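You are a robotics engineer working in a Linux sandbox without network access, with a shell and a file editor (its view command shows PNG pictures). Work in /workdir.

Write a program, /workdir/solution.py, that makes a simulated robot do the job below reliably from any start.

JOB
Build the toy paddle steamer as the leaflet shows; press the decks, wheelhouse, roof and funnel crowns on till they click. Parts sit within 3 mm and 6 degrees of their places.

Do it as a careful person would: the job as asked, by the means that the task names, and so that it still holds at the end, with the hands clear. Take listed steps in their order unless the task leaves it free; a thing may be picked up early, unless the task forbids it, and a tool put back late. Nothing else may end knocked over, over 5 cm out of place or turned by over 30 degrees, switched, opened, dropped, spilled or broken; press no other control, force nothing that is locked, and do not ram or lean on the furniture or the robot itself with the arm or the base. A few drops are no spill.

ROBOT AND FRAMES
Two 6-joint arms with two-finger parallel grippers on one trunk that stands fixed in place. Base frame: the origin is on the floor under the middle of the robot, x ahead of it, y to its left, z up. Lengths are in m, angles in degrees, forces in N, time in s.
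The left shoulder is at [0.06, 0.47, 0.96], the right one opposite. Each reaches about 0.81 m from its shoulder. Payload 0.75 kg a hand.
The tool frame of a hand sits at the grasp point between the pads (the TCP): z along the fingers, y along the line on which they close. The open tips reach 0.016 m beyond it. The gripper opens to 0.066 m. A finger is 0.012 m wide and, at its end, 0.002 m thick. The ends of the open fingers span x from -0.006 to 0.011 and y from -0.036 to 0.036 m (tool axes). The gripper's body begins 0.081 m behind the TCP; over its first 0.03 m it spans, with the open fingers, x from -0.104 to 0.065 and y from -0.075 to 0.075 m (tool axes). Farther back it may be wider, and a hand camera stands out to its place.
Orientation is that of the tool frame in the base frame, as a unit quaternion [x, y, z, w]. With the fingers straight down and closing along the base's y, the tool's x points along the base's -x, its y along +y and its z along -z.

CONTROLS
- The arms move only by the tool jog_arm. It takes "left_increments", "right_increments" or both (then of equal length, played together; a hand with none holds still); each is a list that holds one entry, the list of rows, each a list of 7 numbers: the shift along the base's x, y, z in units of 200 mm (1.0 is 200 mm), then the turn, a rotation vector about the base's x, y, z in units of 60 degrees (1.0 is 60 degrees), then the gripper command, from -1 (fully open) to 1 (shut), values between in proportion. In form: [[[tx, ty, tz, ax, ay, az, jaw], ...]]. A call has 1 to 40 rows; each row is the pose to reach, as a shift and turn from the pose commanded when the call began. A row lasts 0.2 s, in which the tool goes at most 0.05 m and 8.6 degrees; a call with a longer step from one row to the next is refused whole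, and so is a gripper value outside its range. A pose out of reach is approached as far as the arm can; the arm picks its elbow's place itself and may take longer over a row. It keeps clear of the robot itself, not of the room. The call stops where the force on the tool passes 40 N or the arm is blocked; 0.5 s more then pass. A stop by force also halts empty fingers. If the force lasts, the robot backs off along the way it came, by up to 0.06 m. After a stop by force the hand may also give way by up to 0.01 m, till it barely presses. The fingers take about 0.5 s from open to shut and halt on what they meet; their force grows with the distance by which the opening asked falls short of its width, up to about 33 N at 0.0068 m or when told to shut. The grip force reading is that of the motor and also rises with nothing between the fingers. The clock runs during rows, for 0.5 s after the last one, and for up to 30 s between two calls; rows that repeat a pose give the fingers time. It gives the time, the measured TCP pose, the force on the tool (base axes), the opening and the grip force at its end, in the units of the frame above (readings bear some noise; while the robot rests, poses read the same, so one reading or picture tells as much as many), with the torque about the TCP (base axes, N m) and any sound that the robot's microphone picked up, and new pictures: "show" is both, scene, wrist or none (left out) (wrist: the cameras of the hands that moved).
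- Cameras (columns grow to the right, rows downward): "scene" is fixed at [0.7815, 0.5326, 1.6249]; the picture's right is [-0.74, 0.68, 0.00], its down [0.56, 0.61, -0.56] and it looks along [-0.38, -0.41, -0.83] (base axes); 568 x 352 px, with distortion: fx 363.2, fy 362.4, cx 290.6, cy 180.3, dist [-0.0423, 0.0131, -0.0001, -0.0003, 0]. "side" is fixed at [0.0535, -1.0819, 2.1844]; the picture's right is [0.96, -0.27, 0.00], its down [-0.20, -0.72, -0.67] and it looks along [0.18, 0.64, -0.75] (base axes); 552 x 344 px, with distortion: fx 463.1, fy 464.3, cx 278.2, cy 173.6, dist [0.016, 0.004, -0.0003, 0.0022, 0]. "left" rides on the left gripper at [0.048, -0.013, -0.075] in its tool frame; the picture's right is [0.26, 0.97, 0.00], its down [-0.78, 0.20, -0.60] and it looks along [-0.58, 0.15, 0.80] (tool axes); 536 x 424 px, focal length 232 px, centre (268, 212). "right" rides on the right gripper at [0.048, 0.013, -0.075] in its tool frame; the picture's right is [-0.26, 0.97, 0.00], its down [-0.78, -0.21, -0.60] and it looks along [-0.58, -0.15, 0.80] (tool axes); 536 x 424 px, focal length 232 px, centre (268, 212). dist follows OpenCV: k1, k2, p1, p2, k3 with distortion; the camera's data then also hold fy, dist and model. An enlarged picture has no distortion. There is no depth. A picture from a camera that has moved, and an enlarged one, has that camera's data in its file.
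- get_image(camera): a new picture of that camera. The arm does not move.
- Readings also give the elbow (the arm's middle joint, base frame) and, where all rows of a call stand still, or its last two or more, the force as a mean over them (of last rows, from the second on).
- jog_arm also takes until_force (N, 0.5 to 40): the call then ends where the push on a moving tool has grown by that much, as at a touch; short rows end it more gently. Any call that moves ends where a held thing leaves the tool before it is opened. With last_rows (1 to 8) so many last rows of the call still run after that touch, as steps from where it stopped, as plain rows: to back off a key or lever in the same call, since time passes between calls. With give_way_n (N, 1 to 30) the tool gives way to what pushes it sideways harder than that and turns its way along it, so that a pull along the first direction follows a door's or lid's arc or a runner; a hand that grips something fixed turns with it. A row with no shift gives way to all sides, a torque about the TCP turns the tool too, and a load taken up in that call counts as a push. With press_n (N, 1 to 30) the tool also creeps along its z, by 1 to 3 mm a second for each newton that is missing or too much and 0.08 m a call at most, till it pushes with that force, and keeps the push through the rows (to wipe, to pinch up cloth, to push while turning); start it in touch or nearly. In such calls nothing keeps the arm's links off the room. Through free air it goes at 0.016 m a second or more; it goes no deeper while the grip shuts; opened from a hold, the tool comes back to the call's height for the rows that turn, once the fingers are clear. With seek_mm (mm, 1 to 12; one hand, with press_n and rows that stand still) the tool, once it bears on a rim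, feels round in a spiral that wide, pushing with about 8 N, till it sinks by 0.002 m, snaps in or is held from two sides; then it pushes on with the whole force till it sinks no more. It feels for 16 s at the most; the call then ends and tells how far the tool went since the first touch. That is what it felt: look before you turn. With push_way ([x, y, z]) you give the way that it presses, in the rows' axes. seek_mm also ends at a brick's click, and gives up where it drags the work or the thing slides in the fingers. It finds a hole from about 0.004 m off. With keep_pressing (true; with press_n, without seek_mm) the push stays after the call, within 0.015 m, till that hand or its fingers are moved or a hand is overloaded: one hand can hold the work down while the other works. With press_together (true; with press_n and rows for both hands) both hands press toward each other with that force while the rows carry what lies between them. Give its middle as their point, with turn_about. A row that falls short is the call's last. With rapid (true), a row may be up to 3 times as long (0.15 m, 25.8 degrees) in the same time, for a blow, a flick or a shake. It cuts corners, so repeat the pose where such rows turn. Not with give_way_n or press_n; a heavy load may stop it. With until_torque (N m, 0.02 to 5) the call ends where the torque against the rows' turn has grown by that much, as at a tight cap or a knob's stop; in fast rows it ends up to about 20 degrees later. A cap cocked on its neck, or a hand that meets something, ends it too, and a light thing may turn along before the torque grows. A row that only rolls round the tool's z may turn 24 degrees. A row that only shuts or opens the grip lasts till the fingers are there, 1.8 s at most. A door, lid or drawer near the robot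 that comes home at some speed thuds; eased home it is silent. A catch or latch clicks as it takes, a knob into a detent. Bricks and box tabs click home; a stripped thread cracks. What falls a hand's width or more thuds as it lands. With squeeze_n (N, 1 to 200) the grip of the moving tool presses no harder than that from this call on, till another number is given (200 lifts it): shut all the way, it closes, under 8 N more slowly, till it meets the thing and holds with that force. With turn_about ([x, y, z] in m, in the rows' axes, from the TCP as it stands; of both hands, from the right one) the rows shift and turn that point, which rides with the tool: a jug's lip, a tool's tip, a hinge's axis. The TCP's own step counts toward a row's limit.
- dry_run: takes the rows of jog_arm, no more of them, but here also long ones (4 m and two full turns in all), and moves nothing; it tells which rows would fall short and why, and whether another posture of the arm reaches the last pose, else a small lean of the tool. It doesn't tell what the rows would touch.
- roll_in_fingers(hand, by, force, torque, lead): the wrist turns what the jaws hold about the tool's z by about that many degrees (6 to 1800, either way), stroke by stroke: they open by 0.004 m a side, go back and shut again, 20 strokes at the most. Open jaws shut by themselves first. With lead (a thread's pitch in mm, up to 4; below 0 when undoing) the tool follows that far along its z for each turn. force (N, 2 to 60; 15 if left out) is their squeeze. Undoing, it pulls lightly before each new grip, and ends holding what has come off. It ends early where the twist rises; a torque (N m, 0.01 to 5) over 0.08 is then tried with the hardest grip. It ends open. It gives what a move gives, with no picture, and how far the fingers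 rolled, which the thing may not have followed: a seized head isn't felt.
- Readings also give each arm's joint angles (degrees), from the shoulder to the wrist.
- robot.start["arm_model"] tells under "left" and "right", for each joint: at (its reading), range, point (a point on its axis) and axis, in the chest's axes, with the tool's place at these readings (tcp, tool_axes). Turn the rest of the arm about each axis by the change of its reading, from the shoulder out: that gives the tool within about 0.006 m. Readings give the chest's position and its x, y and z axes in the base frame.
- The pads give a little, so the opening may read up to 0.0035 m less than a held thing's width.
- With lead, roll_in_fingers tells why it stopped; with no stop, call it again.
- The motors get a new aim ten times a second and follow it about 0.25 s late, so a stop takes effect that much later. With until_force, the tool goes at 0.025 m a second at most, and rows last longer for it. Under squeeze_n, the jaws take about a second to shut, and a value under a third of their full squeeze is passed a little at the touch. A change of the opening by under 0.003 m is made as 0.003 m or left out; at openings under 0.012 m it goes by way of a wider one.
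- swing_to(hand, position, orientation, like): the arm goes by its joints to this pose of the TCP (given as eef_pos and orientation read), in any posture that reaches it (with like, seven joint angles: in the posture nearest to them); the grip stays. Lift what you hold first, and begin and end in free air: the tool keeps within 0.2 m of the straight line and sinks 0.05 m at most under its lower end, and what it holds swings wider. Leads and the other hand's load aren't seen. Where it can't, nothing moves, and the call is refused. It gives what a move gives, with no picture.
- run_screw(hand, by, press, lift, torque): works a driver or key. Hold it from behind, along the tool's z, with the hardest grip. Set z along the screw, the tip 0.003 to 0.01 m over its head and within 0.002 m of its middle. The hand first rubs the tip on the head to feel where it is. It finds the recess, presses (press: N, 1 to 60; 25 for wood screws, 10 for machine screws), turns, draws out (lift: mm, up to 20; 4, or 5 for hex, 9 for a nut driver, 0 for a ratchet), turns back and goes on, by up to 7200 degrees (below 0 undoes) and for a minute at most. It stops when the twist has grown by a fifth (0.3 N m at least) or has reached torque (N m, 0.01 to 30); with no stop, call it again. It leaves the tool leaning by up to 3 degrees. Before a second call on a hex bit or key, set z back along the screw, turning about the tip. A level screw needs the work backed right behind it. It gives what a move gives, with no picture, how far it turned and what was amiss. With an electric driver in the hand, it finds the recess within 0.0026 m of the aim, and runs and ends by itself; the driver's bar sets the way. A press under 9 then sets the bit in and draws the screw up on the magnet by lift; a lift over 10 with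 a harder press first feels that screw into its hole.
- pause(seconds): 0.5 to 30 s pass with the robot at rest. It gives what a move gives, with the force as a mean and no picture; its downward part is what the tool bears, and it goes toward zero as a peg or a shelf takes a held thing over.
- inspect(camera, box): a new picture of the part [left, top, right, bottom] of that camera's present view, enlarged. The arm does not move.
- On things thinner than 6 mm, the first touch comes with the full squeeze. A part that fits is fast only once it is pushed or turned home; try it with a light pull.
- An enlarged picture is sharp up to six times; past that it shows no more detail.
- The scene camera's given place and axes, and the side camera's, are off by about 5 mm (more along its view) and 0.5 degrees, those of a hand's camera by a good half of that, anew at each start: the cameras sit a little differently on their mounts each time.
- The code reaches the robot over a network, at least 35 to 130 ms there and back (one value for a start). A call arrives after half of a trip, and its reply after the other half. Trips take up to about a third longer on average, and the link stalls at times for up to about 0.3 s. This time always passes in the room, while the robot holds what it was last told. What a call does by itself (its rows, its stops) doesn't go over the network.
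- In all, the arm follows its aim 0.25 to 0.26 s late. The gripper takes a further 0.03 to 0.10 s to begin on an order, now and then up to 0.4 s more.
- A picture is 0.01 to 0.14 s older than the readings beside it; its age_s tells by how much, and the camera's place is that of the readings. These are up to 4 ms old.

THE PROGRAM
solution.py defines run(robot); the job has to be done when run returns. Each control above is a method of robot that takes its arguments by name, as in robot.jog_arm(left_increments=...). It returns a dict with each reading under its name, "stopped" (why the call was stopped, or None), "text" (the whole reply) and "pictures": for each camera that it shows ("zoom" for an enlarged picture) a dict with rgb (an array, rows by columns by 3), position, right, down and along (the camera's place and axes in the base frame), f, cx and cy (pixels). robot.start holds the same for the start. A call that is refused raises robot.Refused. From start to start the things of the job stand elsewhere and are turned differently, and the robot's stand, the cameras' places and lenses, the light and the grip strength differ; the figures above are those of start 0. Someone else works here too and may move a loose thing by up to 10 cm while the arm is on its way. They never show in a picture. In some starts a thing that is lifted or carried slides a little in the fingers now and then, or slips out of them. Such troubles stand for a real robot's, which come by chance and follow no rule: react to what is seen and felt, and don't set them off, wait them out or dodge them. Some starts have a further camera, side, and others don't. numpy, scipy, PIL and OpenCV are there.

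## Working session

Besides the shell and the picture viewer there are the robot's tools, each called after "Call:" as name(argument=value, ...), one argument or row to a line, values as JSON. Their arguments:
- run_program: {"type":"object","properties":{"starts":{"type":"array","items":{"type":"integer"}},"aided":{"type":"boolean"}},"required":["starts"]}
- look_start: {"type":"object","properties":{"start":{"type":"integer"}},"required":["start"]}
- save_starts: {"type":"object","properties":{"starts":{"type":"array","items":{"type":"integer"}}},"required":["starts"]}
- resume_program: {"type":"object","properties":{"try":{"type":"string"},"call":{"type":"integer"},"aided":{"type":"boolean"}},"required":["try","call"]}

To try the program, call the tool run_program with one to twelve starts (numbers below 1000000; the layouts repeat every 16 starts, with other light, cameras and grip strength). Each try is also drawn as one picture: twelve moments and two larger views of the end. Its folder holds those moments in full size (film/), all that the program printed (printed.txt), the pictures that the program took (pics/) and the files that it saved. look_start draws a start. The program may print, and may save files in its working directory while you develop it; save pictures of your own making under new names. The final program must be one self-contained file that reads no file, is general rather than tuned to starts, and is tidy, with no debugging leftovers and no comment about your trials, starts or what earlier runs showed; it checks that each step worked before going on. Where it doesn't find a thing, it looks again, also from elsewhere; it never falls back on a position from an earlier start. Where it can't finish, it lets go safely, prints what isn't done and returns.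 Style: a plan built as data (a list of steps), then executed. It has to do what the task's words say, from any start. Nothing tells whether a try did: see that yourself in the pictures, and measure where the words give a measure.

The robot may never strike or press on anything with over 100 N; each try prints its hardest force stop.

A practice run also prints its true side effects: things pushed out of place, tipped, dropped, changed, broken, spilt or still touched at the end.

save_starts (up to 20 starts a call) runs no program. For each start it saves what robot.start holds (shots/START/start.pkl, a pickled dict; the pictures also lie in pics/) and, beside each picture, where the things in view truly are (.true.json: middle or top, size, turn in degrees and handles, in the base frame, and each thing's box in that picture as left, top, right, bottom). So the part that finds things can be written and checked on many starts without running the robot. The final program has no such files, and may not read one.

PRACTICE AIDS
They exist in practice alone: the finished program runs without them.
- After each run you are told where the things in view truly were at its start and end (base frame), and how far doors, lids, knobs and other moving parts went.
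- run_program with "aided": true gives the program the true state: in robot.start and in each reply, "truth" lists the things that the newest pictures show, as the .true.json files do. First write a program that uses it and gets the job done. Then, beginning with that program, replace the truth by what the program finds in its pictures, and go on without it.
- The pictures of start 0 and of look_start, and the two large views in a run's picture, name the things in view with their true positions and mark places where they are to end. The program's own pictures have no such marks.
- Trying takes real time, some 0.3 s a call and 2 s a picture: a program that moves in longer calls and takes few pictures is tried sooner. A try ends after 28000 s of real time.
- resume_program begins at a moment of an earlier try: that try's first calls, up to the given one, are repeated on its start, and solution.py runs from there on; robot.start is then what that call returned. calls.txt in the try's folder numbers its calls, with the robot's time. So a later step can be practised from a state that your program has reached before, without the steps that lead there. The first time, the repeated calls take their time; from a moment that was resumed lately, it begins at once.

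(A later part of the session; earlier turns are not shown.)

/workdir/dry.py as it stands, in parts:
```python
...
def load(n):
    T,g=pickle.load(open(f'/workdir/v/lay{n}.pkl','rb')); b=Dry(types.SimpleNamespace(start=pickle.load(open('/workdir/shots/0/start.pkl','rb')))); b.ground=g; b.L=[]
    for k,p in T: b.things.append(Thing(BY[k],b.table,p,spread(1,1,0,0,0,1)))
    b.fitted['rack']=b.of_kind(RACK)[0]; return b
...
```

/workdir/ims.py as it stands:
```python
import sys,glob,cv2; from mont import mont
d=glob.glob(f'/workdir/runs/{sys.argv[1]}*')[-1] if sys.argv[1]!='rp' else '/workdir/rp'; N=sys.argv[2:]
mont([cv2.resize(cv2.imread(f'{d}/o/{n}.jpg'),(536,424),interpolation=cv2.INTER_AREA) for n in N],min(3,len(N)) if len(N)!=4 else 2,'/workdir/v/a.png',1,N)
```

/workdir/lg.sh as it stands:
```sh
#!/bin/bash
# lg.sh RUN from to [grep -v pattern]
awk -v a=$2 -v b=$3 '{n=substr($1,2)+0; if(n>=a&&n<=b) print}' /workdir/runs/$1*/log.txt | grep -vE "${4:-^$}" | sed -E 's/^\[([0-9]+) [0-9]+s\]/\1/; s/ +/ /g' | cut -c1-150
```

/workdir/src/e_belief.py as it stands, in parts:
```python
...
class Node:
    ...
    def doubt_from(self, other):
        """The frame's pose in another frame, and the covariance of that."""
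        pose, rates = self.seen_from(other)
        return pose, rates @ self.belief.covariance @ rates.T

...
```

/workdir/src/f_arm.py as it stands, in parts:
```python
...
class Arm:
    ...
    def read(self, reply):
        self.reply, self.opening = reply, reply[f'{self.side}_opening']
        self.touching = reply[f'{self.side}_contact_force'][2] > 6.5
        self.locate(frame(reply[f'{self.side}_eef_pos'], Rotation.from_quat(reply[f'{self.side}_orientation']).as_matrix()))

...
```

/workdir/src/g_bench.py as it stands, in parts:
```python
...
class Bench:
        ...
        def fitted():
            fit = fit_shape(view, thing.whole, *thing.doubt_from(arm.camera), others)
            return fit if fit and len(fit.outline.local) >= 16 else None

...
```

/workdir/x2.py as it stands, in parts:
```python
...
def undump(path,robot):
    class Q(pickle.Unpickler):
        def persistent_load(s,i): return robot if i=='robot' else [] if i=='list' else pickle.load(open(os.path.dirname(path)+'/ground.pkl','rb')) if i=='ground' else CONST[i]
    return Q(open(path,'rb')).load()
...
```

```bash
cd /workdir && grep LEG runs/036_start34/log.txt | cut -c1-150; ./lg.sh 036_start34 480 600 'adopt|approach'
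```

```text
[66 43s] LEG paddle wheel -> table right cost 7.3 tilt 3/2 skew 0 pinch [ 4.  9. -0.] spare [16. 16.] [ 0.41 -0.1 ] [ 0.51 -0.56] real 111 cpu 25 rss 
[96 102s] LEG ballast -> table right cost 15.7 tilt 5/5 skew 0 pinch [0. 0. 7.] spare [10. 10.] [0.38 0.02] [ 0.46 -0.35] real 162 cpu 27 rss 720
[119 130s] LEG hull -> hull right cost 7.4 tilt 15/15 skew 0 pinch [ 10. -31.  19.] spare [16. 16.] [ 0.51 -0.04] [ 0.42 -0.03] real 190 cpu 29 rss 72
[144 158s] LEG motor -> table left cost 21.5 tilt 5/5 skew 0 pinch [ 0.  0. 10.] spare [16. 16.] [0.38 0.13] [0.35 0.09] real 222 cpu 32 rss 720
[167 188s] LEG motor -> motor right cost 14.6 tilt 15/15 skew 0 pinch [ 0.  0. 15.] spare [16. 10.] [0.35 0.1 ] [ 0.46 -0.09] real 248 cpu 33 rss 720
[199 227s] LEG ballast -> ballast right cost 14.6 tilt 0/0 skew 0 pinch [ 0.  0. 11.] spare [16. 16.] [ 0.47 -0.35] [ 0.39 -0.05] real 288 cpu 34 rss 
[230 256s] LEG flag -> table left cost 7.9 tilt 1/10 skew 0 pinch [-17.  -0.  10.] spare [16. 16.] [0.52 0.3 ] [0.42 0.1 ] real 327 cpu 41 rss 720
[254 292s] LEG main deck -> main deck left cost 16.0 tilt 20/20 skew 0 pinch [-3.  0. 12.] spare [16. 10.] [0.53 0.25] [ 0.42 -0.06] real 359 cpu 42 r
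[288 329s] LEG paddle wheel -> paddle wheel right cost 9.5 tilt 2/3 skew 0 pinch [12.  5.  0.] spare [16. 16.] [ 0.51 -0.56] [ 0.52 -0.13] real 404 cp
[319 367s] LEG saloon -> saloon left cost 10.0 tilt 25/25 skew 0 pinch [ 0. -0. 13.] spare [16. 16.] [0.44 0.21] [ 0.42 -0.06] real 446 cpu 46 rss 720
[354 407s] LEG pillar -> aft port pillar right cost 5.7 tilt 5/5 skew 0 pinch [ 0.  0. 23.] spare [16. 16.] [0.29 0.06] [ 0.46 -0.11] real 492 cpu 49 
[385 445s] LEG pillar -> aft starboard pillar right cost 7.6 tilt 10/10 skew 0 pinch [ 0.  0. 23.] spare [16. 16.] [0.39 0.04] [ 0.48 -0.08] real 535 
[418 479s] LEG pillar -> forward port pillar left cost 6.8 tilt 10/10 skew 0 pinch [-0. -0. 17.] spare [16. 16.] [0.51 0.14] [ 0.36 -0.05] real 576 cp
[450 514s] LEG pillar -> forward starboard pillar left cost 6.4 tilt 10/10 skew 0 pinch [-0.  0. 23.] spare [16. 16.] [0.25 0.33] [ 0.38 -0.02] real 6
[478 547s] LEG upper deck -> upper deck right cost 5.9 tilt 5/5 skew 0 pinch [-3.  0. 11.] spare [16. 16.] [ 0.59 -0.27] [ 0.42 -0.06] real 668 cpu 58
[531 604s] LEG upper deck -> upper deck right cost 5.9 tilt 5/5 skew 0 pinch [-3.  0. 11.] spare [16. 16.] [ 0.59 -0.28] [ 0.42 -0.06] real 733 cpu 65
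[697 768s] LEG upper deck -> upper deck right cost 5.9 tilt 5/5 skew 0 pinch [-3.  0. 11.] spare [16. 16.] [ 0.6  -0.27] [ 0.42 -0.06] real 1087 cpu 7
[861 925s] LEG upper deck -> upper deck right cost 5.9 tilt 5/5 skew 0 pinch [-3.  0. 11.] spare [16. 16.] [ 0.6  -0.27] [ 0.41 -0.06] real 1444 cpu 7
[1030 1089s] LEG upper deck -> upper deck right cost 6.2 tilt 5/5 skew 0 pinch [-3.  0. 11.] spare [16. 16.] [ 0.6  -0.27] [ 0.42 -0.06] real 1804 cpu
[1197 1250s] LEG upper deck -> upper deck right cost 6.8 tilt 5/5 skew 0 pinch [-3.  0. 11.] spare [16. 16.] [ 0.6  -0.27] [ 0.42 -0.06] real 2183 cpu
[1243 1288s] LEG upper deck -> upper deck right cost 6.2 tilt 10/10 skew 0 pinch [-3.  0. 11.] spare [16. 16.] [ 0.6  -0.27] [ 0.41 -0.06] real 2233 c
[1411 1455s] LEG upper deck -> upper deck right cost 6.7 tilt 0/1 skew 0 pinch [-3.  0. 11.] spare [16. 16.] [ 0.6  -0.27] [ 0.41 -0.07] real 2630 cpu
[1575 1616s] LEG upper deck -> upper deck right cost 6.4 tilt 10/10 skew 0 pinch [-3.  0. 11.] spare [16. 16.] [ 0.6  -0.27] [ 0.41 -0.06] real 3034 c
[1622 1655s] LEG upper deck -> upper deck right cost 6.9 tilt 10/10 skew 0 pinch [-3.  0. 11.] spare [16. 16.] [ 0.6  -0.27] [ 0.42 -0.07] real 3084 c
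[1670 1706s] LEG upper deck -> upper deck right cost 6.9 tilt 5/5 skew 0 pinch [-3.  0. 11.] spare [16. 16.] [ 0.6  -0.27] [ 0.42 -0.07] real 3142 cpu
[1707 1755s] LEG funnel -> aft funnel right cost 5.3 tilt 5/5 skew 0 pinch [ 0.  0. 30.] spare [16. 16.] [ 0.4  -0.16] [ 0.45 -0.09] real 3209 cpu 124
[1740 1790s] LEG funnel -> forward funnel right cost 5.4 tilt 5/5 skew 0 pinch [ 0.  0. 30.] spare [16. 16.] [ 0.38 -0.27] [ 0.42 -0.07] real 3257 cpu
[1774 1830s] LEG wheelhouse -> wheelhouse right cost 5.4 tilt 5/5 skew 0 pinch [ 0.  0. 12.] spare [16. 16.] [ 0.51 -0.28] [ 0.38 -0.05] real 3314 cpu
[1806 1866s] LEG crown -> aft crown right cost 5.8 tilt 5/5 skew 0 pinch [0. 0. 5.] spare [16. 16.] [ 0.44 -0.25] [ 0.45 -0.09] real 3366 cpu 130 rss 
[1838 1905s] LEG crown -> forward crown right cost 5.9 tilt 5/5 skew 0 pinch [0. 0. 5.] spare [16. 16.] [ 0.6  -0.45] [ 0.42 -0.07] real 3424 cpu 131 
[1871 1940s] LEG roof -> roof right cost 5.4 tilt 5/5 skew 0 pinch [-0. -0. 13.] spare [16. 16.] [ 0.41 -0.44] [ 0.39 -0.05] real 3483 cpu 134 rss 720
[1904 1982s] LEG mast -> mast left cost 5.4 tilt 5/5 skew 0 pinch [ 0.  0. 58.] spare [16. 16.] [0.35 0.33] [ 0.33 -0.02] real 3541 cpu 136 rss 720
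[1936 2022s] LEG life ring -> life ring left cost 6.2 tilt 6/5 skew 0 pinch [ 0. -0.  6.] spare [16. 16.] [0.37 0.2 ] [0.31 0.  ] real 3597 cpu 138 rs
[1964 2055s] LEG flag -> flag left cost 7.0 tilt 8/10 skew 0 pinch [-17.  -0.  10.] spare [16. 16.] [0.41 0.1 ] [ 0.34 -0.02] real 3645 cpu 140 rss 72
481 look upper deck 0.80 d0.9/0.1
484 look upper deck 0.80 d0.4/0.1
491 look upper deck 0.80 d0.2/0.0
492 grip 8.7 10.0
494 look upper deck 0.76 d2.2/0.4
494 inhand [-0.2 0.1 0.3 -0.2 0. -0.3]
496 look hull 0.52 d0.4/0.4; main deck 0.36 d0.1/0.0; upper deck 0.68 d0.1/0.1
498 look hull 0.36 d0.4/0.1
498 MISHAP the hull is not where it was
500 look upper deck 0.68 d0.1/0.1
500 inhand [-0.2 0.1 0.2 -0.2 -0.1 -0.3]
504 look upper deck 0.75 d0.1/0.2
506 look upper deck 0.76 d0.0/0.1
507 mouth [ 0.9 -0.2 4. ]
508 down 1.0 [ 0.1 -0.6 0.4] F [-0.2, 0.6, 0.6] 
511 look upper deck 0.81 d0.6/0.1
511 PLACED table upper deck q 0.81 [ 0.1 -0.3 0. ] [ 0. -0. -0.]
531 GONE flag [np.float64(0.22810884333150583), np.float64(0.4098943627605243), np.float64(0.21714280628261798)]
531 hunt []
531 LEG upper deck -> upper deck right cost 5.9 tilt 5/5 skew 0 pinch [-3. 0. 11.] spare [16. 16.] [ 0.59 -0.28] [ 0.42 -0.06] real 733 cpu 65 rss 720
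533 look upper deck 0.75 d0.8/0.1
536 look upper deck 0.77 d0.3/0.0
541 look upper deck 0.78 d0.1/0.0
542 grip 8.7 10.0
544 look upper deck 0.73 d0.2/0.3
544 inhand [-0.1 0.1 0.7 -0.3 0.1 -0.1]
546 look hull 0.55 d0.9/0.4; main deck 0.37 d0.1/0.1; upper deck 0.64 d0.1/0.0
548 look upper deck 0.76 d0.0/0.1
550 look upper deck 0.76 d0.1/0.0
552 look upper deck 0.76 d0.0/0.0
554 mouth [-0.4 0. 8.7]
555 down 4.4 [-0.1 0.6 4.2] F [0.3, 0.8, 0.3] 
556 down 0.0 [0. 0.3 0.3] F [0.7, 0.7, 2.1] 
557 push 8 [0.2 0.3 0.1] F [1.8, 1.4, 8.9] 
558 push 15 [0.3 0.2 0.2] F [1.0, 0.6, 10.8] 
559 push 22 [0.3 0.2 0.1] F [2.4, 1.5, 18.0] 
560 push 28 [0.5 0. 0.1] F [2.2, 2.5, 22.3] 
561 push 33 [ 0.4 -0.1 -1.9] F [1.7, 2.3, 23.7] 
562 push 38 [ 0.3 -0.1 -2.3] F [4.0, 4.9, 35.5] 
563 push 3 [-0. -0.1 -2.3] F [1.3, 1.2, 5.4] 
565 JUMP upper deck 0.76>0.70
565 look upper deck 0.76 d2.5/0.5
567 look upper deck 0.77 d0.0/0.0
570 look upper deck 0.80 d0.0/0.1
572 mouth [-0.3 -0.5 8. ]
573 down 4.0 [-0.3 -0.1 5.1] F [0.3, 0.4, 0.6] 
574 down 0.0 [-0.2 -0.1 0.7] F [-0.4, -0.6, 1.1] 
575 push 8 [ 0.3 -0.7 0.5] F [-0.6, 0.3, 7.3] 
576 push 15 [ 0.4 -0.6 0.4] F [2.5, 3.4, 12.7] 
577 push 22 [ 0.5 -0.8 0.4] F [2.2, 2.0, 18.2] 
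578 push 28 [ 0.6 -0.8 0.4] F [2.2, 2.6, 21.3] 
579 push 33 [ 0.7 -1. 0.4] F [2.1, 2.5, 27.2] 
580 push 38 [ 0.6 -1.4 -0.1] F [3.1, 2.3, 33.4] 
581 push 3 [ 0.3 -1.4 0. ] F [0.7, 1.8, 4.7] 
583 look upper deck 0.78 d0.1/0.1
585 look upper deck 0.77 d0.0/0.0
589 look hull 0.54 d0.7/0.1; upper deck 0.75 d0.0/0.0
594 mouth [ 1. -0.3 7. ]
595 down 3.5 [ 1.3 -0. 3.6] F [0.9, 1.8, 0.3] 
596 down 0.0 [ 1.2 -0.3 1.5] F [-0.7, -0.2, 0.7] 
597 push 8 [ 1.1 -0.5 0.1] F [1.5, 2.2, 5.5] 
598 push 15 [ 1.1 -0.5 0.1] F [1.4, 2.5, 12.1] 
599 push 22 [ 1.2 -0.7 0.1] F [3.4, 3.0, 17.2] 
600 push 28 [ 1.2 -0.9 0.1] F [2.0, 2.7, 21.1] 
```

```bash
cd /workdir && grep -B3 snap runs/036_start34/log.txt | cut -c1-130; ./lg.sh 036_start34 1600 1707 'adopt|approach' | tail -50; python ims.py 036_start34 496 498 548 552
```

```text
[281 322s]   down 0.0 [ 0.2 -0.4  2.3] F [-3.7, 5.4, 0.3] 
[282 323s]   push 8 [ 0.1 -0.4  2.1] F [3.8, -5.5, 6.5] 
[283 325s]   push 15 [ 1.3 -1.1  2. ] F [4.7, -8.2, 10.8] 
[284 326s]   push 22 [ 3.6 -2.4  0.9] F [5.0, -8.2, 15.6] {'heard': 'snap'}
--
[1700 1748s]   push 8 [-0.1 -0.8  1.7] F [2.4, 2.9, 8.7] 
[1701 1749s]   push 15 [-0.1 -0.6  1.6] F [-0.3, 0.3, 11.2] 
[1702 1750s]   push 22 [-0.3 -0.6  1.4] F [-0.6, -1.0, 18.3] 
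[1703 1751s]   push 28 [-0.6 -0.5  0. ] F [2.7, 0.9, 24.7] {'heard': 'snap'}
--
[1799 1859s]   push 8 [-0.1 -0.6  0.9] F [0.7, 0.1, 5.6] 
[1800 1860s]   push 15 [-0.1 -0.4  0.8] F [-0.9, -1.5, 11.6] 
[1801 1861s]   push 22 [ 0.  -0.3  0.6] F [0.8, 0.8, 17.1] 
[1802 1862s]   push 28 [-0.3 -0.1 -0.1] F [1.7, 1.8, 24.9] {'heard': 'snap'}
--
[1831 1898s]   push 8 [ 0.4 -0.   0.9] F [0.6, 1.2, 4.3] 
[1832 1899s]   push 15 [0.1 0.2 0.6] F [2.1, 2.8, 12.1] 
[1833 1900s]   push 22 [-0.6  0.1  0.2] F [3.6, 3.8, 17.5] 
[1834 1901s]   push 28 [-0.5  0.6 -1. ] F [3.8, 3.2, 23.2] {'heard': 'snap'}
--
[1864 1933s]   down 0.0 [ 0.4 -0.4  1.1] F [-1.4, -0.7, 1.6] 
[1865 1934s]   push 8 [ 0.4 -0.8  0.7] F [-0.3, 0.6, 7.4] 
[1866 1935s]   push 15 [-0.1 -0.1  0.5] F [0.4, 0.1, 13.2] 
[1867 1936s]   push 22 [-0.   0.9 -0.5] F [0.3, 1.0, 16.6] {'heard': 'snap'}
--
[1897 1975s]   down 0.0 [ 0.1 -0.4  0.4] F [0.9, 0.8, 2.2] 
[1898 1976s]   push 8 [ 0.1 -0.   0.1] F [-1.7, 0.0, 5.0] 
[1899 1977s]   push 15 [ 0.2 -0.1  0.1] F [2.1, 1.0, 9.9] 
[1900 1978s]   push 22 [ 0.4 -0.1 -0.9] F [0.7, 0.9, 17.7] {'heard': 'snap'}
1602 look upper deck 0.76 d0.8/0.1
1602 PLACED table upper deck q 0.76 [ 0.6 0.5 -0. ] [-0. -0. -0.1]
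1622 hunt []
1622 LEG upper deck -> upper deck right cost 6.9 tilt 10/10 skew 0 pinch [-3. 0. 11.] spare [16. 16.] [ 0.6 -0.27] [ 0.42 -0.07] real 3084 cpu 116 rss
1624 look upper deck 0.80 d0.7/0.1
1627 look upper deck 0.80 d0.4/0.1
1631 look upper deck 0.80 d0.1/0.0
1632 grip 8.7 10.0
1634 look upper deck 0.76 d1.0/0.3
1634 inhand [-0.1 -0. -1.4 0.2 -0. -0.1]
1636 look hull 0.45 d0.5/0.1
1636 MISHAP the hull is not where it was
1638 look upper deck 0.76 d0.1/0.1
1638 inhand [-0.1 0.1 -1.4 0.1 -0. -0.1]
1641 look upper deck 0.76 d0.0/0.1
1645 look upper deck 0.75 d0.0/0.0
1646 mouth [ 0.6 -0.6 3.9]
1647 down 1.0 [ 0.9 -0.8 2.7] F [-0.7, -1.0, 0.1] 
1650 look upper deck 0.81 d1.3/0.3
1650 PLACED table upper deck q 0.81 [ 1. -0.5 0. ] [ 0. -0. -0.3]
1670 hunt []
1670 LEG upper deck -> upper deck right cost 6.9 tilt 5/5 skew 0 pinch [-3. 0. 11.] spare [16. 16.] [ 0.6 -0.27] [ 0.42 -0.07] real 3142 cpu 122 rss 7
1672 look upper deck 0.73 d0.6/0.1
1674 look upper deck 0.72 d0.1/0.1
1681 look upper deck 0.72 d0.6/0.0
1682 grip 8.7 10.0
1684 look upper deck 0.68 d0.2/0.2
1684 inhand [ 0.2 0.2 -1.1 -0.1 -0. 0.1]
1686 look hull 0.50 d0.8/0.2; main deck 0.34 d0.1/0.0; upper deck 0.74 d0.1/0.1
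1688 look upper deck 0.77 d0.0/0.0
1690 look upper deck 0.74 d0.1/0.0
1692 look hull 0.73 d0.3/0.0; upper deck 0.75 d0.0/0.0
1697 mouth [-0.2 -0.7 8.4]
1698 down 4.2 [-0.2 -0.4 5.1] F [0.8, 1.0, 0.9] 
1699 down 0.0 [-0.1 -0.8 1.9] F [0.5, 0.3, 3.2] 
1700 push 8 [-0.1 -0.8 1.7] F [2.4, 2.9, 8.7] 
1701 push 15 [-0.1 -0.6 1.6] F [-0.3, 0.3, 11.2] 
1702 push 22 [-0.3 -0.6 1.4] F [-0.6, -1.0, 18.3] 
1703 push 28 [-0.6 -0.5 0. ] F [2.7, 0.9, 24.7] {'heard': 'snap'}
1704 push 3 [-0.3 -0.5 -0.1] F [0.3, 1.2, 4.7] 
1707 JUMP hull 0.68>0.55
1707 look hull 0.68 d3.9/1.2; upper deck 0.82 d0.7/0.6
1707 PLACED upper deck upper deck q 0.82 [-0.2 0.6 0.3] [-0.4 -0.4 0. ]
1707 LEG funnel -> aft funnel right cost 5.3 tilt 5/5 skew 0 pinch [ 0. 0. 30.] spare [16. 16.] [ 0.4 -0.16] [ 0.45 -0.09] real 3209 cpu 124 rss 720
```

View /workdir/v/a.png

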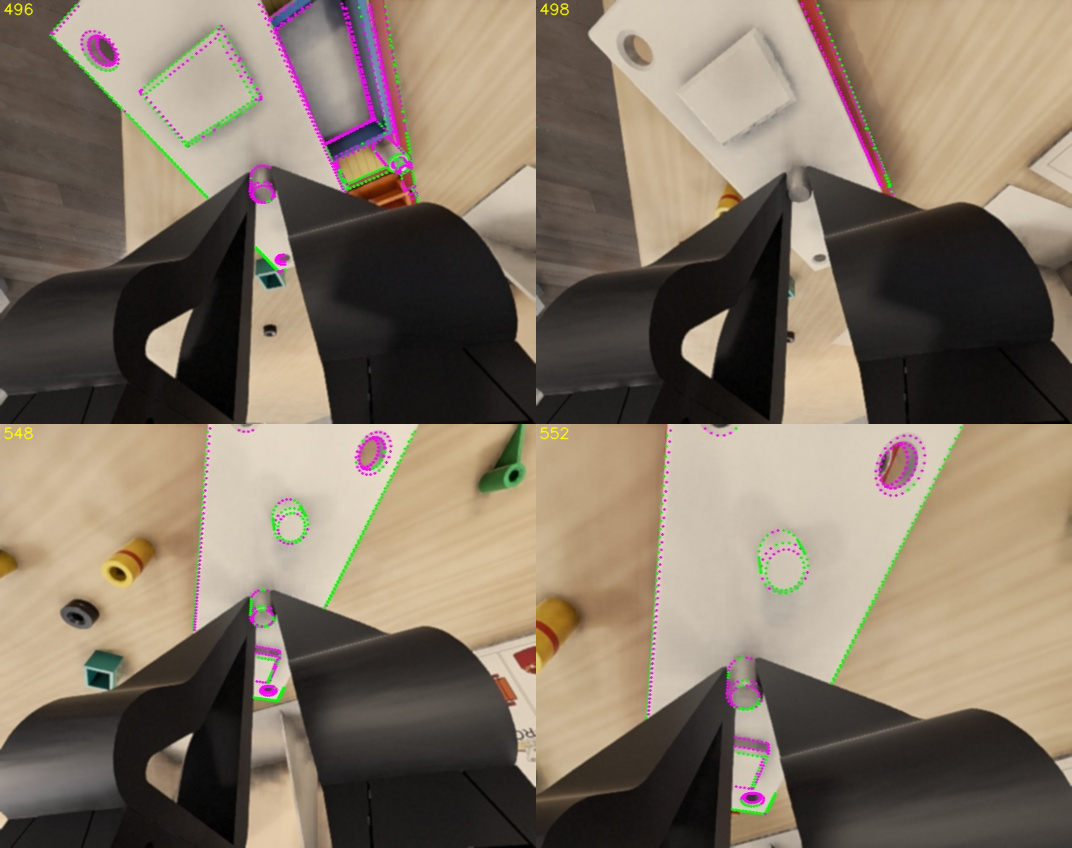

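```bash
cd /workdir && grep "adopt boat" runs/036_start34/log.txt | cut -c1-170; grep -A12 "^def draw" pshapes.py; ./lg.sh 036_start38 230 320 'adopt|approach' | cut -c1-140 | head -70
```

```text
[531 604s] adopt boat 0 least 0.45 [0.48 0.52 0.46 0.43 0.49] [ 0.427 -0.066  0.747] [ 0. -0.  1.]
[1243 1288s] adopt boat 0 least 0.45 [0.54 0.44 0.49 0.44 0.43] [ 0.424 -0.071  0.747] [0. 0. 1.]
[1622 1655s] adopt boat 0 least 0.45 [0.58 0.58 0.55 0.57 0.6 ] [ 0.408 -0.063  0.747] [0. 0. 1.]
[1670 1706s] adopt boat 0 least 0.45 [0.57 0.61 0.54 0.57 0.5 ] [ 0.408 -0.063  0.747] [0. 0. 1.]
def draw(pic,outs,scale=1):
    im=(np.clip(pic.rgb[:,:,::-1],0,1)**0.8*255).astype(np.uint8); im=cv2.resize(im,None,fx=scale,fy=scale,interpolation=cv2.INTER_CUBIC)
    for o,pose in outs:
        px=pic.project(carry(pose,o.local)); m=getattr(o,'merit',np.ones(len(px)))
        for (u,v),w in zip(px,m):
            cv2.circle(im,(int(((u+.5)*scale-.5)*16),int(((v+.5)*scale-.5)*16)),12,(0,255,0) if w>.25 else (255,0,255),-1,cv2.LINE_AA,4)
    return im
230 look main deck 0.60 d0.1/0.1
233 look hull 0.41 d0.5/0.1; main deck 0.53 d0.1/0.1
235 look hull 0.48 d0.6/0.1; main deck 0.54 d0.0/0.1
240 mouth [-0.3 -0.2 9.4]
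241 down 6.2 [-0.8 0.4 8.8] F [-1.3, 4.3, 1.5] 
242 push 8 [ 1.5 -1.3 6.2] F [0.6, 0.4, 2.2] 
243 down 3.1 [-0.3 0.2 6.6] F [-1.4, 1.8, 2.7] 
244 push 8 [ 0.2 -0.2 5.8] F [0.6, -0.6, 6.3] 
245 push 13 [ 0.6 -0.6 5.7] F [3.3, -4.2, 10.6] 
246 down 0.0 [-0.5 1. 5.9] F [-3.6, 6.1, 3.8] 
247 push 8 [-0.2 -0. 5.7] F [1.1, -4.0, 7.3] 
248 push 13 [ 0.7 -1.2 5.7] F [1.1, -3.5, 11.3] 
249 push 8 [ 1.5 -2.1 5.6] F [0.4, -2.8, 5.2] 
250 push 15 [ 2.1 -3. 5.5] F [3.9, -8.2, 10.3] 
251 push 3 [ 2.3 -3. 5.3] F [-0.3, 0.5, 3.1] 
253 JUMP main deck 0.58>0.52
253 look main deck 0.58 d0.7/2.8
255 look main deck 0.56 d0.1/0.1
258 look hull 0.11 d0.4/0.0; main deck 0.55 d0.0/0.2
262 mouth [-0. -0.2 9.8]
263 down 6.5 [-0.5 0. 9.8] F [-0.5, 3.3, 3.4] 
264 push 8 [-0.1 -0.4 9.6] F [-0.6, -0.9, 7.2] 
265 push 13 [ 0.6 -1.2 9.3] F [2.3, -4.6, 11.4] 
267 look main deck 0.61 d0.1/0.6
269 look main deck 0.54 d0.0/0.1
272 look hull 0.05 d0.2/0.0; main deck 0.53 d0.0/0.1
275 mouth [ 0.6 -0.3 9.7]
276 down 6.5 [-0.9 1.3 9.2] F [0.8, -2.0, 7.8] 
277 push 8 [-0.4 0.8 9.4] F [-0.2, -1.2, 6.0] 
278 push 13 [ 0.4 -0.2 9.3] F [0.0, 0.8, 11.3] 
280 look main deck 0.56 d0.0/0.2
282 look main deck 0.59 d0.0/0.0
284 look main deck 0.55 d0.0/0.1
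286 mouth [-0.7 -0.3 9.6]
287 down 6.4 [-1.7 0.5 9.6] F [-4.3, 5.6, 3.1] 
288 push 8 [-1.7 0.2 9.6] F [1.5, -1.2, 8.5] 
289 push 13 [-1.1 -0.5 9.5] F [3.7, -6.1, 11.0] 
291 look main deck 0.56 d0.0/0.1
293 look main deck 0.58 d0.0/0.1
296 look main deck 0.56 d0.0/0.1
300 mouth [0.1 1.4 9.1]
301 down 4.6 [-0.4 2.1 9.4] F [-1.8, 4.5, 2.0] 
302 push 8 [-0.1 1.7 9.3] F [3.6, -7.4, 5.7] 
303 push 13 [0.7 0.7 9.2] F [2.8, -4.4, 10.1] 
305 look main deck 0.55 d0.1/0.4
308 look hull 0.04 d0.4/0.0; main deck 0.56 d0.0/0.1
310 look hull 0.07 d0.6/0.1; main deck 0.57 d0.0/0.0
313 mouth [-0.2 -0.6 9.3]
314 down 6.2 [-0.6 -0.4 9.5] F [-0.7, 1.6, 3.5] 
315 push 8 [-0.7 -0.8 9.2] F [1.7, -1.7, 7.1] 
316 push 13 [ 0. -1.4 9.1] F [1.3, -2.9, 9.1] 
318 look main deck 0.62 d0.1/0.3
318 MISHAP the main deck does not go in
320 look main deck 0.57 d0.1/0.2
320 inhand [ 0.2 0.3 -0.9 -0.7 2.7 -0.1]
```

```bash
cd /workdir && ./lg.sh 036_start38 210 231 'adopt|approach' | cut -c1-140; python ims.py 036_start38 226 228 230 235
```

```text
210 look flag 0.75 d0.1/0.3
211 mouth [-0.2 0.5 4. ]
212 down 0.0 [1. 0.4 0.6] F [-3.2, 1.5, 2.4] 
215 look flag 0.84 d1.4/0.4
215 PLACED table flag q 0.84 [0.9 0.4 0. ] [ 0. -0. 0.4]
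215 LEG main deck -> main deck left cost 24.7 tilt 35/35 skew 5 pinch [-3. 0. 14.] spare [16. 10.] [0.57 0.28] [ 0.42 -0.09] real 313 cpu 41
217 look main deck 0.83 d1.2/0.1
219 look main deck 0.76 d0.8/0.1
223 look main deck 0.66 d1.1/0.1
224 grip 32.800000000000004 33.4
226 look main deck 0.67 d0.3/2.6
226 inhand [-0.4 -0.3 -0.6 0.2 0.7 -2.6]
228 look hull 0.76 d1.0/0.3; main deck 0.59 d0.1/0.2
230 look main deck 0.60 d0.1/0.1
```

View /workdir/v/a.png

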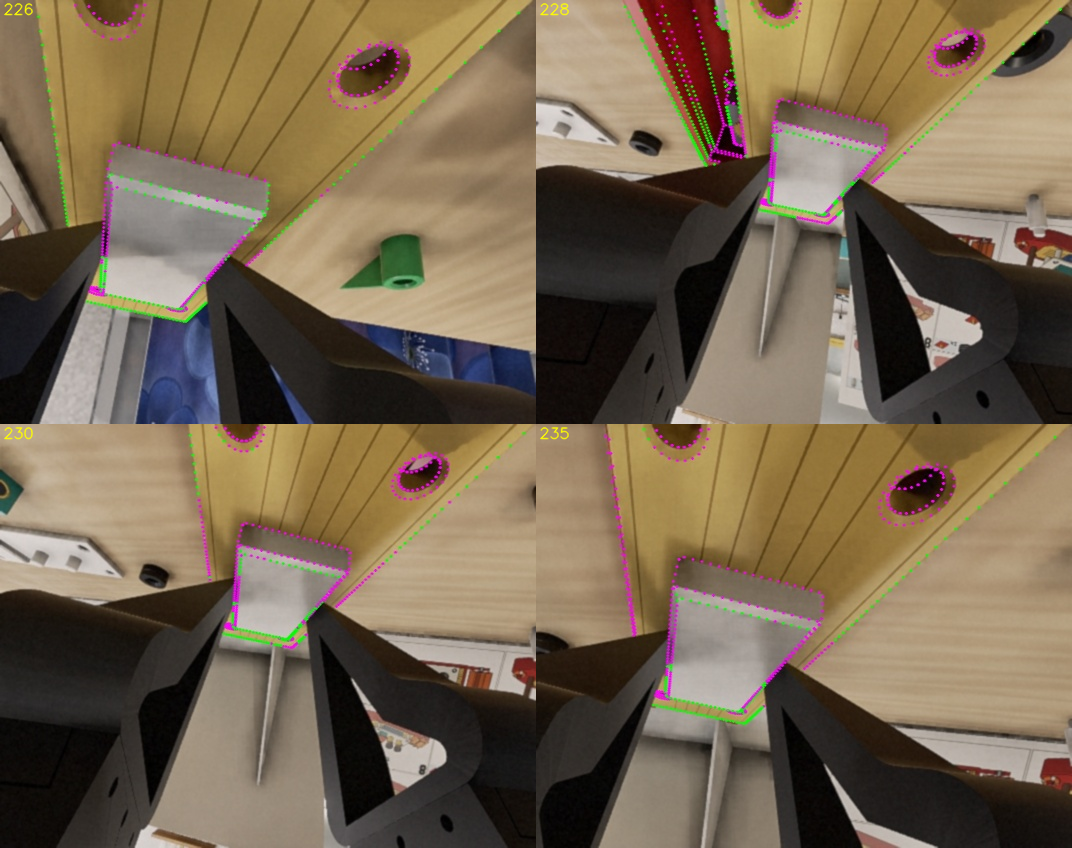

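```bash
cd /workdir && grep LEG runs/036_start42/log.txt | cut -c1-140;  ./lg.sh 036_start42 385 425 'adopt|approach' | cut -c1-120;  ./lg.sh 036_start42 476 535 'approach' | cut -c1-140; cat > t19.py <<'EOF'
from x2 import *
for f,n in (('036_start38',235),('036_start34',278),('036_start43',0),('036_start42',0)):
    L=open(f'runs/{f}/log.txt').read().split('\n')
    i=next(i for i,l in enumerate(L) if 'main deck -> main deck' in l); i=next(j for j in range(i,len(L)) if 'mouth' in L[j]); n=int([l for l in L[:i] if 'look' in l][-1][1:].split()[0])
    b=undump(f'runs/{f}/s/{n}.pkl',None); t=[a.load for a in b.arms if a.load][0]
    print(f,n,np.sqrt(np.diag(t.doubt_from(b.fitted['hull'])[1]))/U)
EOF
python t19.py
```

```text
[66 40s] LEG motor -> table right cost 7.3 tilt 5/5 skew 0 pinch [ 0.  0. 10.] spare [16. 16.] [ 0.41 -0.11] [ 0.43 -0.53] real 110 cpu 26 r
[88 92s] LEG paddle wheel -> table right cost 7.4 tilt 3/3 skew 0 pinch [4. 9. 0.] spare [16. 16.] [ 0.46 -0.18] [ 0.42 -0.67] real 151 cpu 
[111 127s] LEG ballast -> table right cost 8.8 tilt 10/10 skew 0 pinch [0. 0. 7.] spare [16. 16.] [ 0.48 -0.05] [ 0.59 -0.42] real 192 cpu 3
[134 155s] LEG pillar -> rack left cost 10.9 tilt 15/15 skew 0 pinch [ 0. -0. 23.] spare [16. 16.] [ 0.43 -0.03] [0.41 0.06] real 219 cpu 33
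[170 192s] LEG hull -> hull right cost 7.0 tilt 10/10 skew 0 pinch [ 10. -31.  19.] spare [16. 16.] [ 0.57 -0.15] [ 0.48 -0.1 ] real 258 cpu
[194 223s] LEG motor -> motor right cost 10.2 tilt 5/5 skew 0 pinch [ 0.  0. 12.] spare [16. 10.] [ 0.43 -0.53] [ 0.5  -0.17] real 290 cpu 3
[229 260s] LEG ballast -> ballast right cost 14.7 tilt 0/0 skew 0 pinch [ 0.  0. 11.] spare [16. 16.] [ 0.59 -0.42] [ 0.44 -0.11] real 328 c
[262 286s] LEG ballast -> table right cost 55.3 tilt 5/0 skew 22 pinch [0. 0. 7.] spare [ 6. 10.] [ 0.5 -0.2] [ 0.43 -0.53] real 362 cpu 44 
[304 318s] LEG ballast -> ballast right cost 14.0 tilt 8/15 skew 0 pinch [0. 0. 7.] spare [10. 10.] [ 0.5  -0.19] [ 0.44 -0.1 ] real 401 cpu
[337 351s] LEG main deck -> table left cost 55.7 tilt 35/55 skew 22 pinch [-27.   0.  14.] spare [16. 16.] [0.64 0.18] [ 0.52 -0.03] real 44
[362 387s] LEG main deck -> main deck right cost 22.6 tilt 55/35 skew 0 pinch [-3.  0. 14.] spare [16. 10.] [ 0.52 -0.03] [ 0.47 -0.14] real
[509 533s] LEG main deck -> main deck right cost 22.9 tilt 55/35 skew 0 pinch [-3.  0. 14.] spare [16. 10.] [ 0.52 -0.03] [ 0.47 -0.14] real
388 mouth [-0.3 -0.4 9.3]
389 down 6.2 [-0.3 -0.5 8.6] F [-0.3, 0.4, 1.7] 
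390 down 3.1 [-0.2 -1. 8.5] F [-1.1, -0.5, 5.6] 
391 push 8 [-0.1 -1.1 8.5] F [-1.1, -0.7, 6.9] 
392 push 13 [-0.2 -1.2 8.4] F [-0.6, -1.4, 11.4] 
394 look main deck 0.75 d0.0/0.1
396 look hull 0.67 d0.7/0.1; main deck 0.76 d0.0/0.1
399 look hull 0.78 d0.3/0.1; main deck 0.76 d0.0/0.0
401 mouth [-0.1 -0.3 9.7]
402 down 6.5 [-0.4 -0.5 8.1] F [-0.4, -0.8, 2.3] 
403 down 3.2 [-0.4 -0.7 8.1] F [-2.0, -2.5, 6.3] 
404 push 8 [-0.3 -0.8 8.1] F [-0.7, -0.8, 5.7] 
405 push 13 [-0.3 -0.9 8. ] F [-2.1, -1.2, 10.2] 
407 look main deck 0.75 d0.1/0.4
409 look hull 0.76 d0.0/0.1; main deck 0.73 d0.0/0.0
411 look hull 0.83 d0.2/0.0; main deck 0.76 d0.0/0.0
413 mouth [0.8 0.2 9.8]
414 down 6.6 [ 1. -0.1 7.9] F [-0.2, -1.0, 1.4] 
415 down 3.3 [ 1.4 -0.3 7.7] F [-1.2, -3.0, 6.0] 
416 push 8 [ 1. -0.7 6.4] F [-0.8, 0.8, 2.9] 
417 push 13 [-0.1 -0.4 4. ] F [-1.8, -0.5, 6.8] 
418 down 0.0 [ 0.6 -1.5 4.1] F [-4.3, -3.6, 4.6] 
419 push 8 [ 0.6 -1.5 4.1] F [-0.6, -0.6, 5.7] 
420 push 13 [ 0.5 -1.6 4. ] F [-0.4, -1.5, 14.0] 
421 push 8 [ 0.5 -1.6 4. ] F [-2.5, -1.5, 10.9] 
422 push 15 [ 0.5 -1.8 3.9] F [-0.4, -1.2, 15.9] 
423 push 3 [ 0.6 -1.6 4. ] F [-0.8, -1.5, 4.6] 
425 look main deck 0.74 d0.7/2.7
477 look main deck 0.71 d0.5/2.1
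477 MISHAP the main deck does not go in
479 look main deck 0.78 d0.0/0.1
479 inhand [-1.3 0.2 -1. -0.5 -6.3 0.2]
482 look main deck 0.46 d0.1/0.1
484 look main deck 0.46 d0.1/0.0
485 mouth [-0.2 -0.7 2.7]
486 down 1.0 [0.2 0.4 1.7] F [-1.7, -3.7, -0.1] 
489 look main deck 0.48 d0.9/0.5
489 PLACED table main deck q 0.48 [0.2 0.5 0. ] [-0.4 0. -0. ]
509 hunt []
509 LEG main deck -> main deck right cost 22.9 tilt 55/35 skew 0 pinch [-3. 0. 14.] spare [16. 10.] [ 0.52 -0.03] [ 0.47 -0.14] real 660 cpu
511 look main deck 0.52 d0.6/0.2
513 look main deck 0.54 d0.3/0.1
517 look main deck 0.45 d0.6/0.1
517 MISHAP the main deck is not where it was
533 adopt main deck 0 least 0.45 [0.23 0.22 0.19 0.22] [ 0.548 -0.076 0.736] [0. 0. 1.]
533 adopt main deck 180 least 0.45 [0.2 0.2 0.18 0.21] [ 0.548 -0.076 0.736] [0. 0. 1.]
533 adopt main deck 0 least 0.63 [0.17 0.13 0.04 0.18] [ 0.53 -0.134 0.736] [0. 0. 1.]
533 adopt main deck 180 least 0.63 [0.18 0.16 0.05 0.19] [ 0.53 -0.134 0.736] [0. 0. 1.]
533 adopt main deck 0 least 0.45 [0.35 0.32 0.35 0.37] [ 0.542 -0.077 0.753] [-0.04 -0.04 -1. ]
533 adopt main deck 180 least 0.45 [0.3 0.28 0.33 0.33] [ 0.542 -0.077 0.753] [ 0.04 0.04 -1. ]
533 adopt main deck 0 least 0.45 [0.29 0.29 0.3 0.29] [ 0.531 -0.13 0.753] [ 0.02 -0.06 -1. ]
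533 adopt main deck 180 least 0.45 [0.27 0.23 0.27 0.27] [ 0.531 -0.13 0.753] [-0.02 0.06 -1. ]
533 adopt main deck 0 least 0.50 [0.21 0.21 0.2 0.19] [ 0.549 -0.027 0.753] [-0.02 -0.02 -1. ]
533 adopt main deck 180 least 0.50 [0.21 0.2 0.18 0.18] [ 0.549 -0.027 0.753] [ 0.02 0.02 -1. ]
533 adopt main deck 0 least 0.50 [0.33 0.1 0.08 0.06] [ 0.504 -0.122 0.819] [1. 0.01 0.05]
533 adopt main deck 180 least 0.50 [0.29 0.1 0.08 0.06] [ 0.504 -0.122 0.819] [-1. -0.01 0.05]
533 adopt main deck 0 least 0.45 [0.54 0.34 0.52 0.39] [ 0.54 -0.071 0.764] [ 0.22 0.23 -0.95]
533 adopt main deck 180 least 0.46 [0.6 0.38 0.53 0.41] [ 0.541 -0.071 0.764] [-0.21 -0.23 -0.95]
533 hunt []
533 MISHAP the main deck cannot be reached
036_start38 235 [0.545 0.488 0.551 0.278 0.527 0.261]
036_start34 274 [0.39  0.166 0.453 0.289 0.529 0.189]
036_start43 338 [0.39  0.225 0.458 0.286 0.526 0.199]
036_start42 383 [0.509 0.202 0.432 0.265 0.518 0.207]
```

```bash
cd /workdir && ./lg.sh 036_start42 229 264 'approach|adopt' | cut -c1-140; ./lg.sh 036_start42 337 387 'approach|adopt' | cut -c1-140;  python ims.py 036_start42 362 399 484 511
```

```text
229 look hull 0.73 d0.4/0.5; motor 0.99 d1.0/1.1
229 PLACED motor motor q 0.99 [ 0. -0.1 0.9] [ 0.6 -0.4 0.8]
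229 LEG ballast -> ballast right cost 14.7 tilt 0/0 skew 0 pinch [ 0. 0. 11.] spare [16. 16.] [ 0.59 -0.42] [ 0.44 -0.11] real 328 cpu 37 rs
231 look ballast 0.76 d0.5/0.0
233 look ballast 0.77 d0.2/0.0
237 look ballast 0.74 d0.2/0.0
238 grip 17.2 18.0
240 look ballast 0.64 d0.2/0.1
240 inhand [ 0.9 -0. 1.5 -0.1 -0.1 -0. ]
241 MISHAP stopped in row 11 (right hand): the held thing left the tool; the commanded pose is now the measured one
262 hunt []
262 LEG ballast -> table right cost 55.3 tilt 5/0 skew 22 pinch [0. 0. 7.] spare [ 6. 10.] [ 0.5 -0.2] [ 0.43 -0.53] real 362 cpu 44 rss 719
264 look ballast 0.39 d2.7/0.9
264 MISHAP the ballast is not where it was
337 look hull 0.84 d1.5/0.3; ballast 0.95 d1.3/0.6
337 PLACED ballast ballast q 0.95 [-0.5 -0.4 1. ] [-0.4 0.4 0. ]
337 LEG main deck -> table left cost 55.7 tilt 35/55 skew 22 pinch [-27. 0. 14.] spare [16. 16.] [0.64 0.18] [ 0.52 -0.03] real 440 cpu 59 r
340 look main deck 0.66 d0.3/0.1
343 look main deck 0.58 d0.2/0.1
347 look main deck 0.53 d0.6/0.1
348 grip 32.599999999999994 33.4
350 look main deck 0.60 d2.4/3.7
350 inhand [-0.8 -0.6 -0.7 0.9 0.7 3.5]
353 JUMP main deck 0.62>0.43
353 look main deck 0.62 d5.0/1.1
357 look main deck 0.59 d0.1/0.1
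358 mouth [-0.3 -0.7 3.8]
359 down 0.0 [-0.6 0.2 0.4] F [-0.7, 1.1, 1.3] 
362 look main deck 0.57 d0.7/0.3
362 PLACED table main deck q 0.57 [-0.1 0.5 0. ] [ 0.1 -0. -0. ]
362 LEG main deck -> main deck right cost 22.6 tilt 55/35 skew 0 pinch [-3. 0. 14.] spare [16. 10.] [ 0.52 -0.03] [ 0.47 -0.14] real 477 cpu
365 look main deck 0.54 d0.8/0.3
367 look main deck 0.54 d0.3/0.1
371 look main deck 0.46 d0.7/0.0
372 grip 31.9 33.4
374 look main deck 0.49 d0.4/1.1
374 inhand [ 0.3 0.5 0.1 -1.1 0.1 -0.2]
376 look hull 0.61 d0.4/0.1; main deck 0.76 d0.2/0.1
378 look main deck 0.75 d0.0/0.1
380 look hull 0.78 d1.0/0.1; main deck 0.77 d0.0/0.1
383 look hull 0.79 d0.2/0.1; main deck 0.76 d0.0/0.0
```

View /workdir/v/a.png

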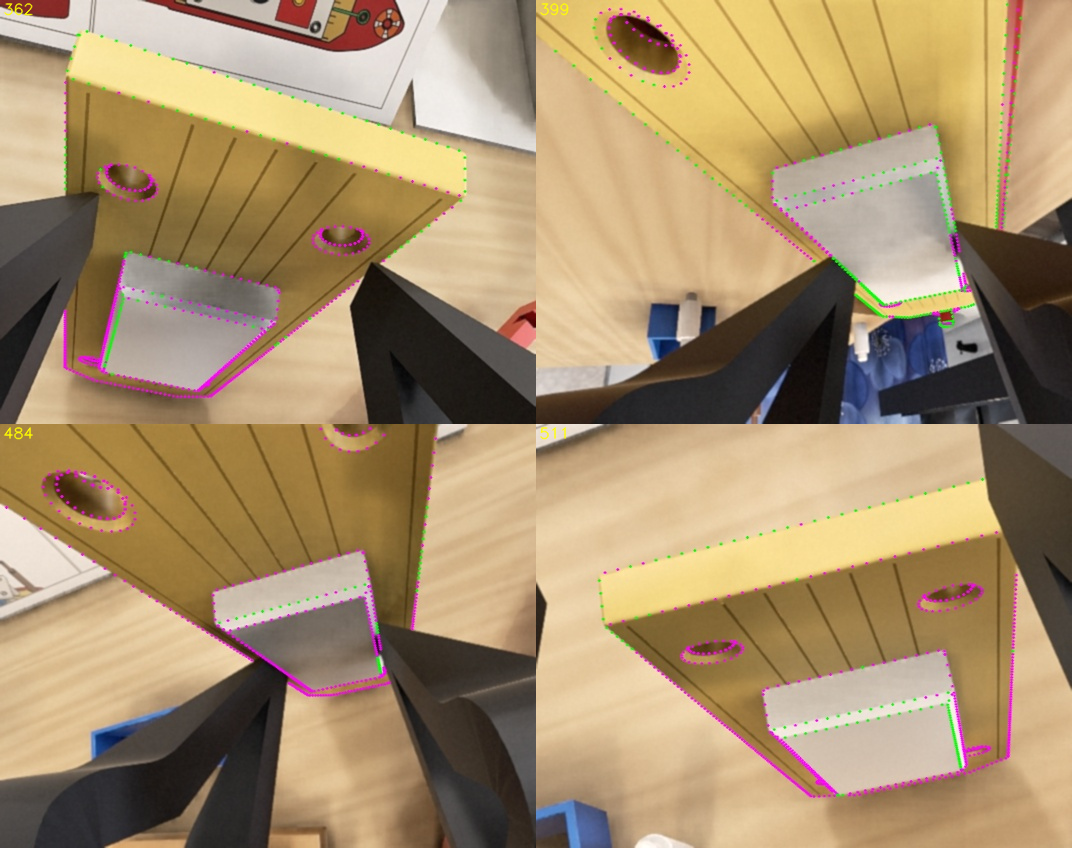

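```bash
cd /workdir && cat > t20.py <<'EOF'
import numpy as np
D=[dict(h=(358,49),bal=(347,79),mot=(377,-4),wh=(400,-68),sal=(361,39),mast=(327,136),ring=(319,160),deck=(360,44),f1=(374,4),f2=(362,37),pa=((363+399)/2,-16),pf=(342,95)),
dict(h=(411,-75),bal=(391,-50),mot=(447,-117),wh=(492,-170),sal=(417,-82),mast=(352,-4),ring=(335,16),deck=(414,-78),f1=(442,-111),f2=(420,-85),pa=(455.5,-127.5),pf=(379.5,-37)),
dict(h=(400,-64),bal=(np.nan,np.nan),mot=(446,-96),wh=(502,-134),sal=(408,-70),mast=(323,-13),ring=(302,2),deck=(404,-67),f1=(439,-91),f2=(411,-71),pa=(456.5,-103),pf=(359,-37)),
dict(h=(409,-69),bal=(379,-58),mot=(462,-87),wh=(526,-108),sal=(418,-71),mast=(322,-39),ring=(297,-30),deck=(414,-70),f1=(454,-83),f2=(421,-72),pa=(np.nan,np.nan),pf=(362.5,-53)),
dict(h=(383,18),bal=(372,49),mot=(402,-34),wh=(426,-98),sal=(386,9),mast=(351,105),ring=(342,130),deck=(384,14),f1=(399,-26),f2=(387,6),pa=(406.5,-46.5),pf=(366,64.5))]
R={k:[] for k in D[0]}
for d in D:
    u=np.subtract(d['mast'],d['wh']); u=u/np.linalg.norm(u)
    for k in d: R[k].append(np.subtract(d[k],d['h'])@u)
M=dict(h=0,bal=32,mot=-56,wh=-124,sal=-9.2,mast=94,ring=120,deck=-4.2,f1=-46.2,f2=-12.2,pa=-68.2,pf=49.8)
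for k in R: print(k,np.round(R[k],1),round(np.nanmean(R[k]),1),M[k])
EOF
python t20.py; python -c "
import pickle
for t in pickle.load(open('/workdir/layouts.pkl','rb'))[4]: print({k:v for k,v in t.items() if k not in ('box','boxes')})" | cut -c1-200
```

```text
h [0. 0. 0. 0. 0.] 0.0 0
bal [32.  32.   nan 31.9 32.9] 32.2 32
mot [-56.3 -55.3 -56.  -56.  -55.4] -55.8 -56
wh [-124.3 -124.8 -123.7 -123.3 -123.7] -124.0 -124
sal [-10.4  -9.2 -10.   -9.2  -9.5] -9.7 -9.2
mast [92.4 92.3 92.4 92.  92.7] 92.3 94
ring [117.7 118.6 118.2 118.6 119.3] 118.4 120
deck [-5.4 -4.2 -5.  -5.1 -4.1] -4.8 -4.2
f1 [-47.8 -47.5 -47.4 -47.1 -46.8] -47.3 -46.2
f2 [-12.6 -13.4 -13.  -12.3 -12.6] -12.8 -12.2
pa [-68.9 -68.8 -68.6   nan -68.6] -68.8 -68.2
pf [48.7 49.4 49.1 49.2 49.5] 49.2 49.8
{'name': 'boat hull', 'centre': [0.567, -0.097, 0.767], 'size': [0.28, 0.072, 0.048], 'yaw': -100.0, 'tilt': 0, 'foot_top_z': [0.743, 0.791]}
{'name': 'ballast bar', 'centre': [0.417, 0.06, 0.75], 'size': [0.056, 0.018, 0.014], 'yaw': -124.0, 'tilt': 0, 'foot_top_z': [0.743, 0.757]}
{'name': 'clockwork motor', 'centre': [0.42, 0.255, 0.753], 'size': [0.044, 0.022, 0.02], 'yaw': -32.0, 'tilt': 0, 'foot_top_z': [0.743, 0.763]}
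{'name': 'paddle wheel', 'centre': [0.425, -0.098, 0.766], 'size': [0.047, 0.047, 0.07], 'yaw': -98.0, 'tilt': 90, 'foot_top_z': [0.743, 0.79]}
{'name': 'deck pillar', 'centre': [0.394, 0.173, 0.763], 'size': [0.012, 0.012, 0.04], 'yaw': 171.0, 'tilt': 0, 'foot_top_z': [0.743, 0.783]}
{'name': 'deck pillar', 'centre': [0.508, 0.048, 0.763], 'size': [0.012, 0.012, 0.04], 'yaw': -148.0, 'tilt': 0, 'foot_top_z': [0.743, 0.783]}
{'name': 'deck pillar', 'centre': [0.427, 0.001, 0.763], 'size': [0.012, 0.012, 0.04], 'yaw': 26.0, 'tilt': 0, 'foot_top_z': [0.743, 0.783]}
{'name': 'deck pillar', 'centre': [0.455, -0.043, 0.763], 'size': [0.012, 0.012, 0.04], 'yaw': -110.0, 'tilt': 0, 'foot_top_z': [0.743, 0.783]}
{'name': 'boat funnel', 'centre': [0.589, -0.278, 0.765], 'size': [0.018, 0.019, 0.044], 'yaw': 164.0, 'tilt': 0, 'foot_top_z': [0.743, 0.787]}
{'name': 'boat funnel', 'centre': [0.534, -0.287, 0.765], 'size': [0.018, 0.019, 0.044], 'yaw': 77.0, 'tilt': 0, 'foot_top_z': [0.743, 0.787]}
{'name': 'boat saloon', 'centre': [0.479, 0.309, 0.756], 'size': [0.076, 0.04, 0.026], 'yaw': 172.0, 'tilt': 0, 'foot_top_z': [0.743, 0.768]}
{'name': 'boat mast', 'centre': [0.556, 0.232, 0.794], 'size': [0.012, 0.012, 0.094], 'yaw': -94.0, 'tilt': 0, 'foot_top_z': [0.747, 0.841]}
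{'name': 'boat flag', 'centre': [0.705, 0.172, 0.749], 'size': [0.038, 0.012, 0.018], 'yaw': 93.0, 'tilt': 54, 'foot_top_z': [0.734, 0.765]}
{'name': 'life ring', 'centre': [0.548, 0.102, 0.772], 'size': [0.025, 0.026, 0.008], 'yaw': -94.0, 'tilt': 0, 'foot_top_z': [0.768, 0.776]}
{'name': 'main deck', 'centre': [0.641, 0.147, 0.751], 'size': [0.168, 0.058, 0.017], 'yaw': -99.0, 'tilt': 0, 'foot_top_z': [0.743, 0.76]}
{'name': 'funnel crown', 'centre': [0.354, -0.438, 0.749], 'size': [0.025, 0.026, 0.013], 'yaw': -143.0, 'tilt': 0, 'foot_top_z': [0.743, 0.756]}
```

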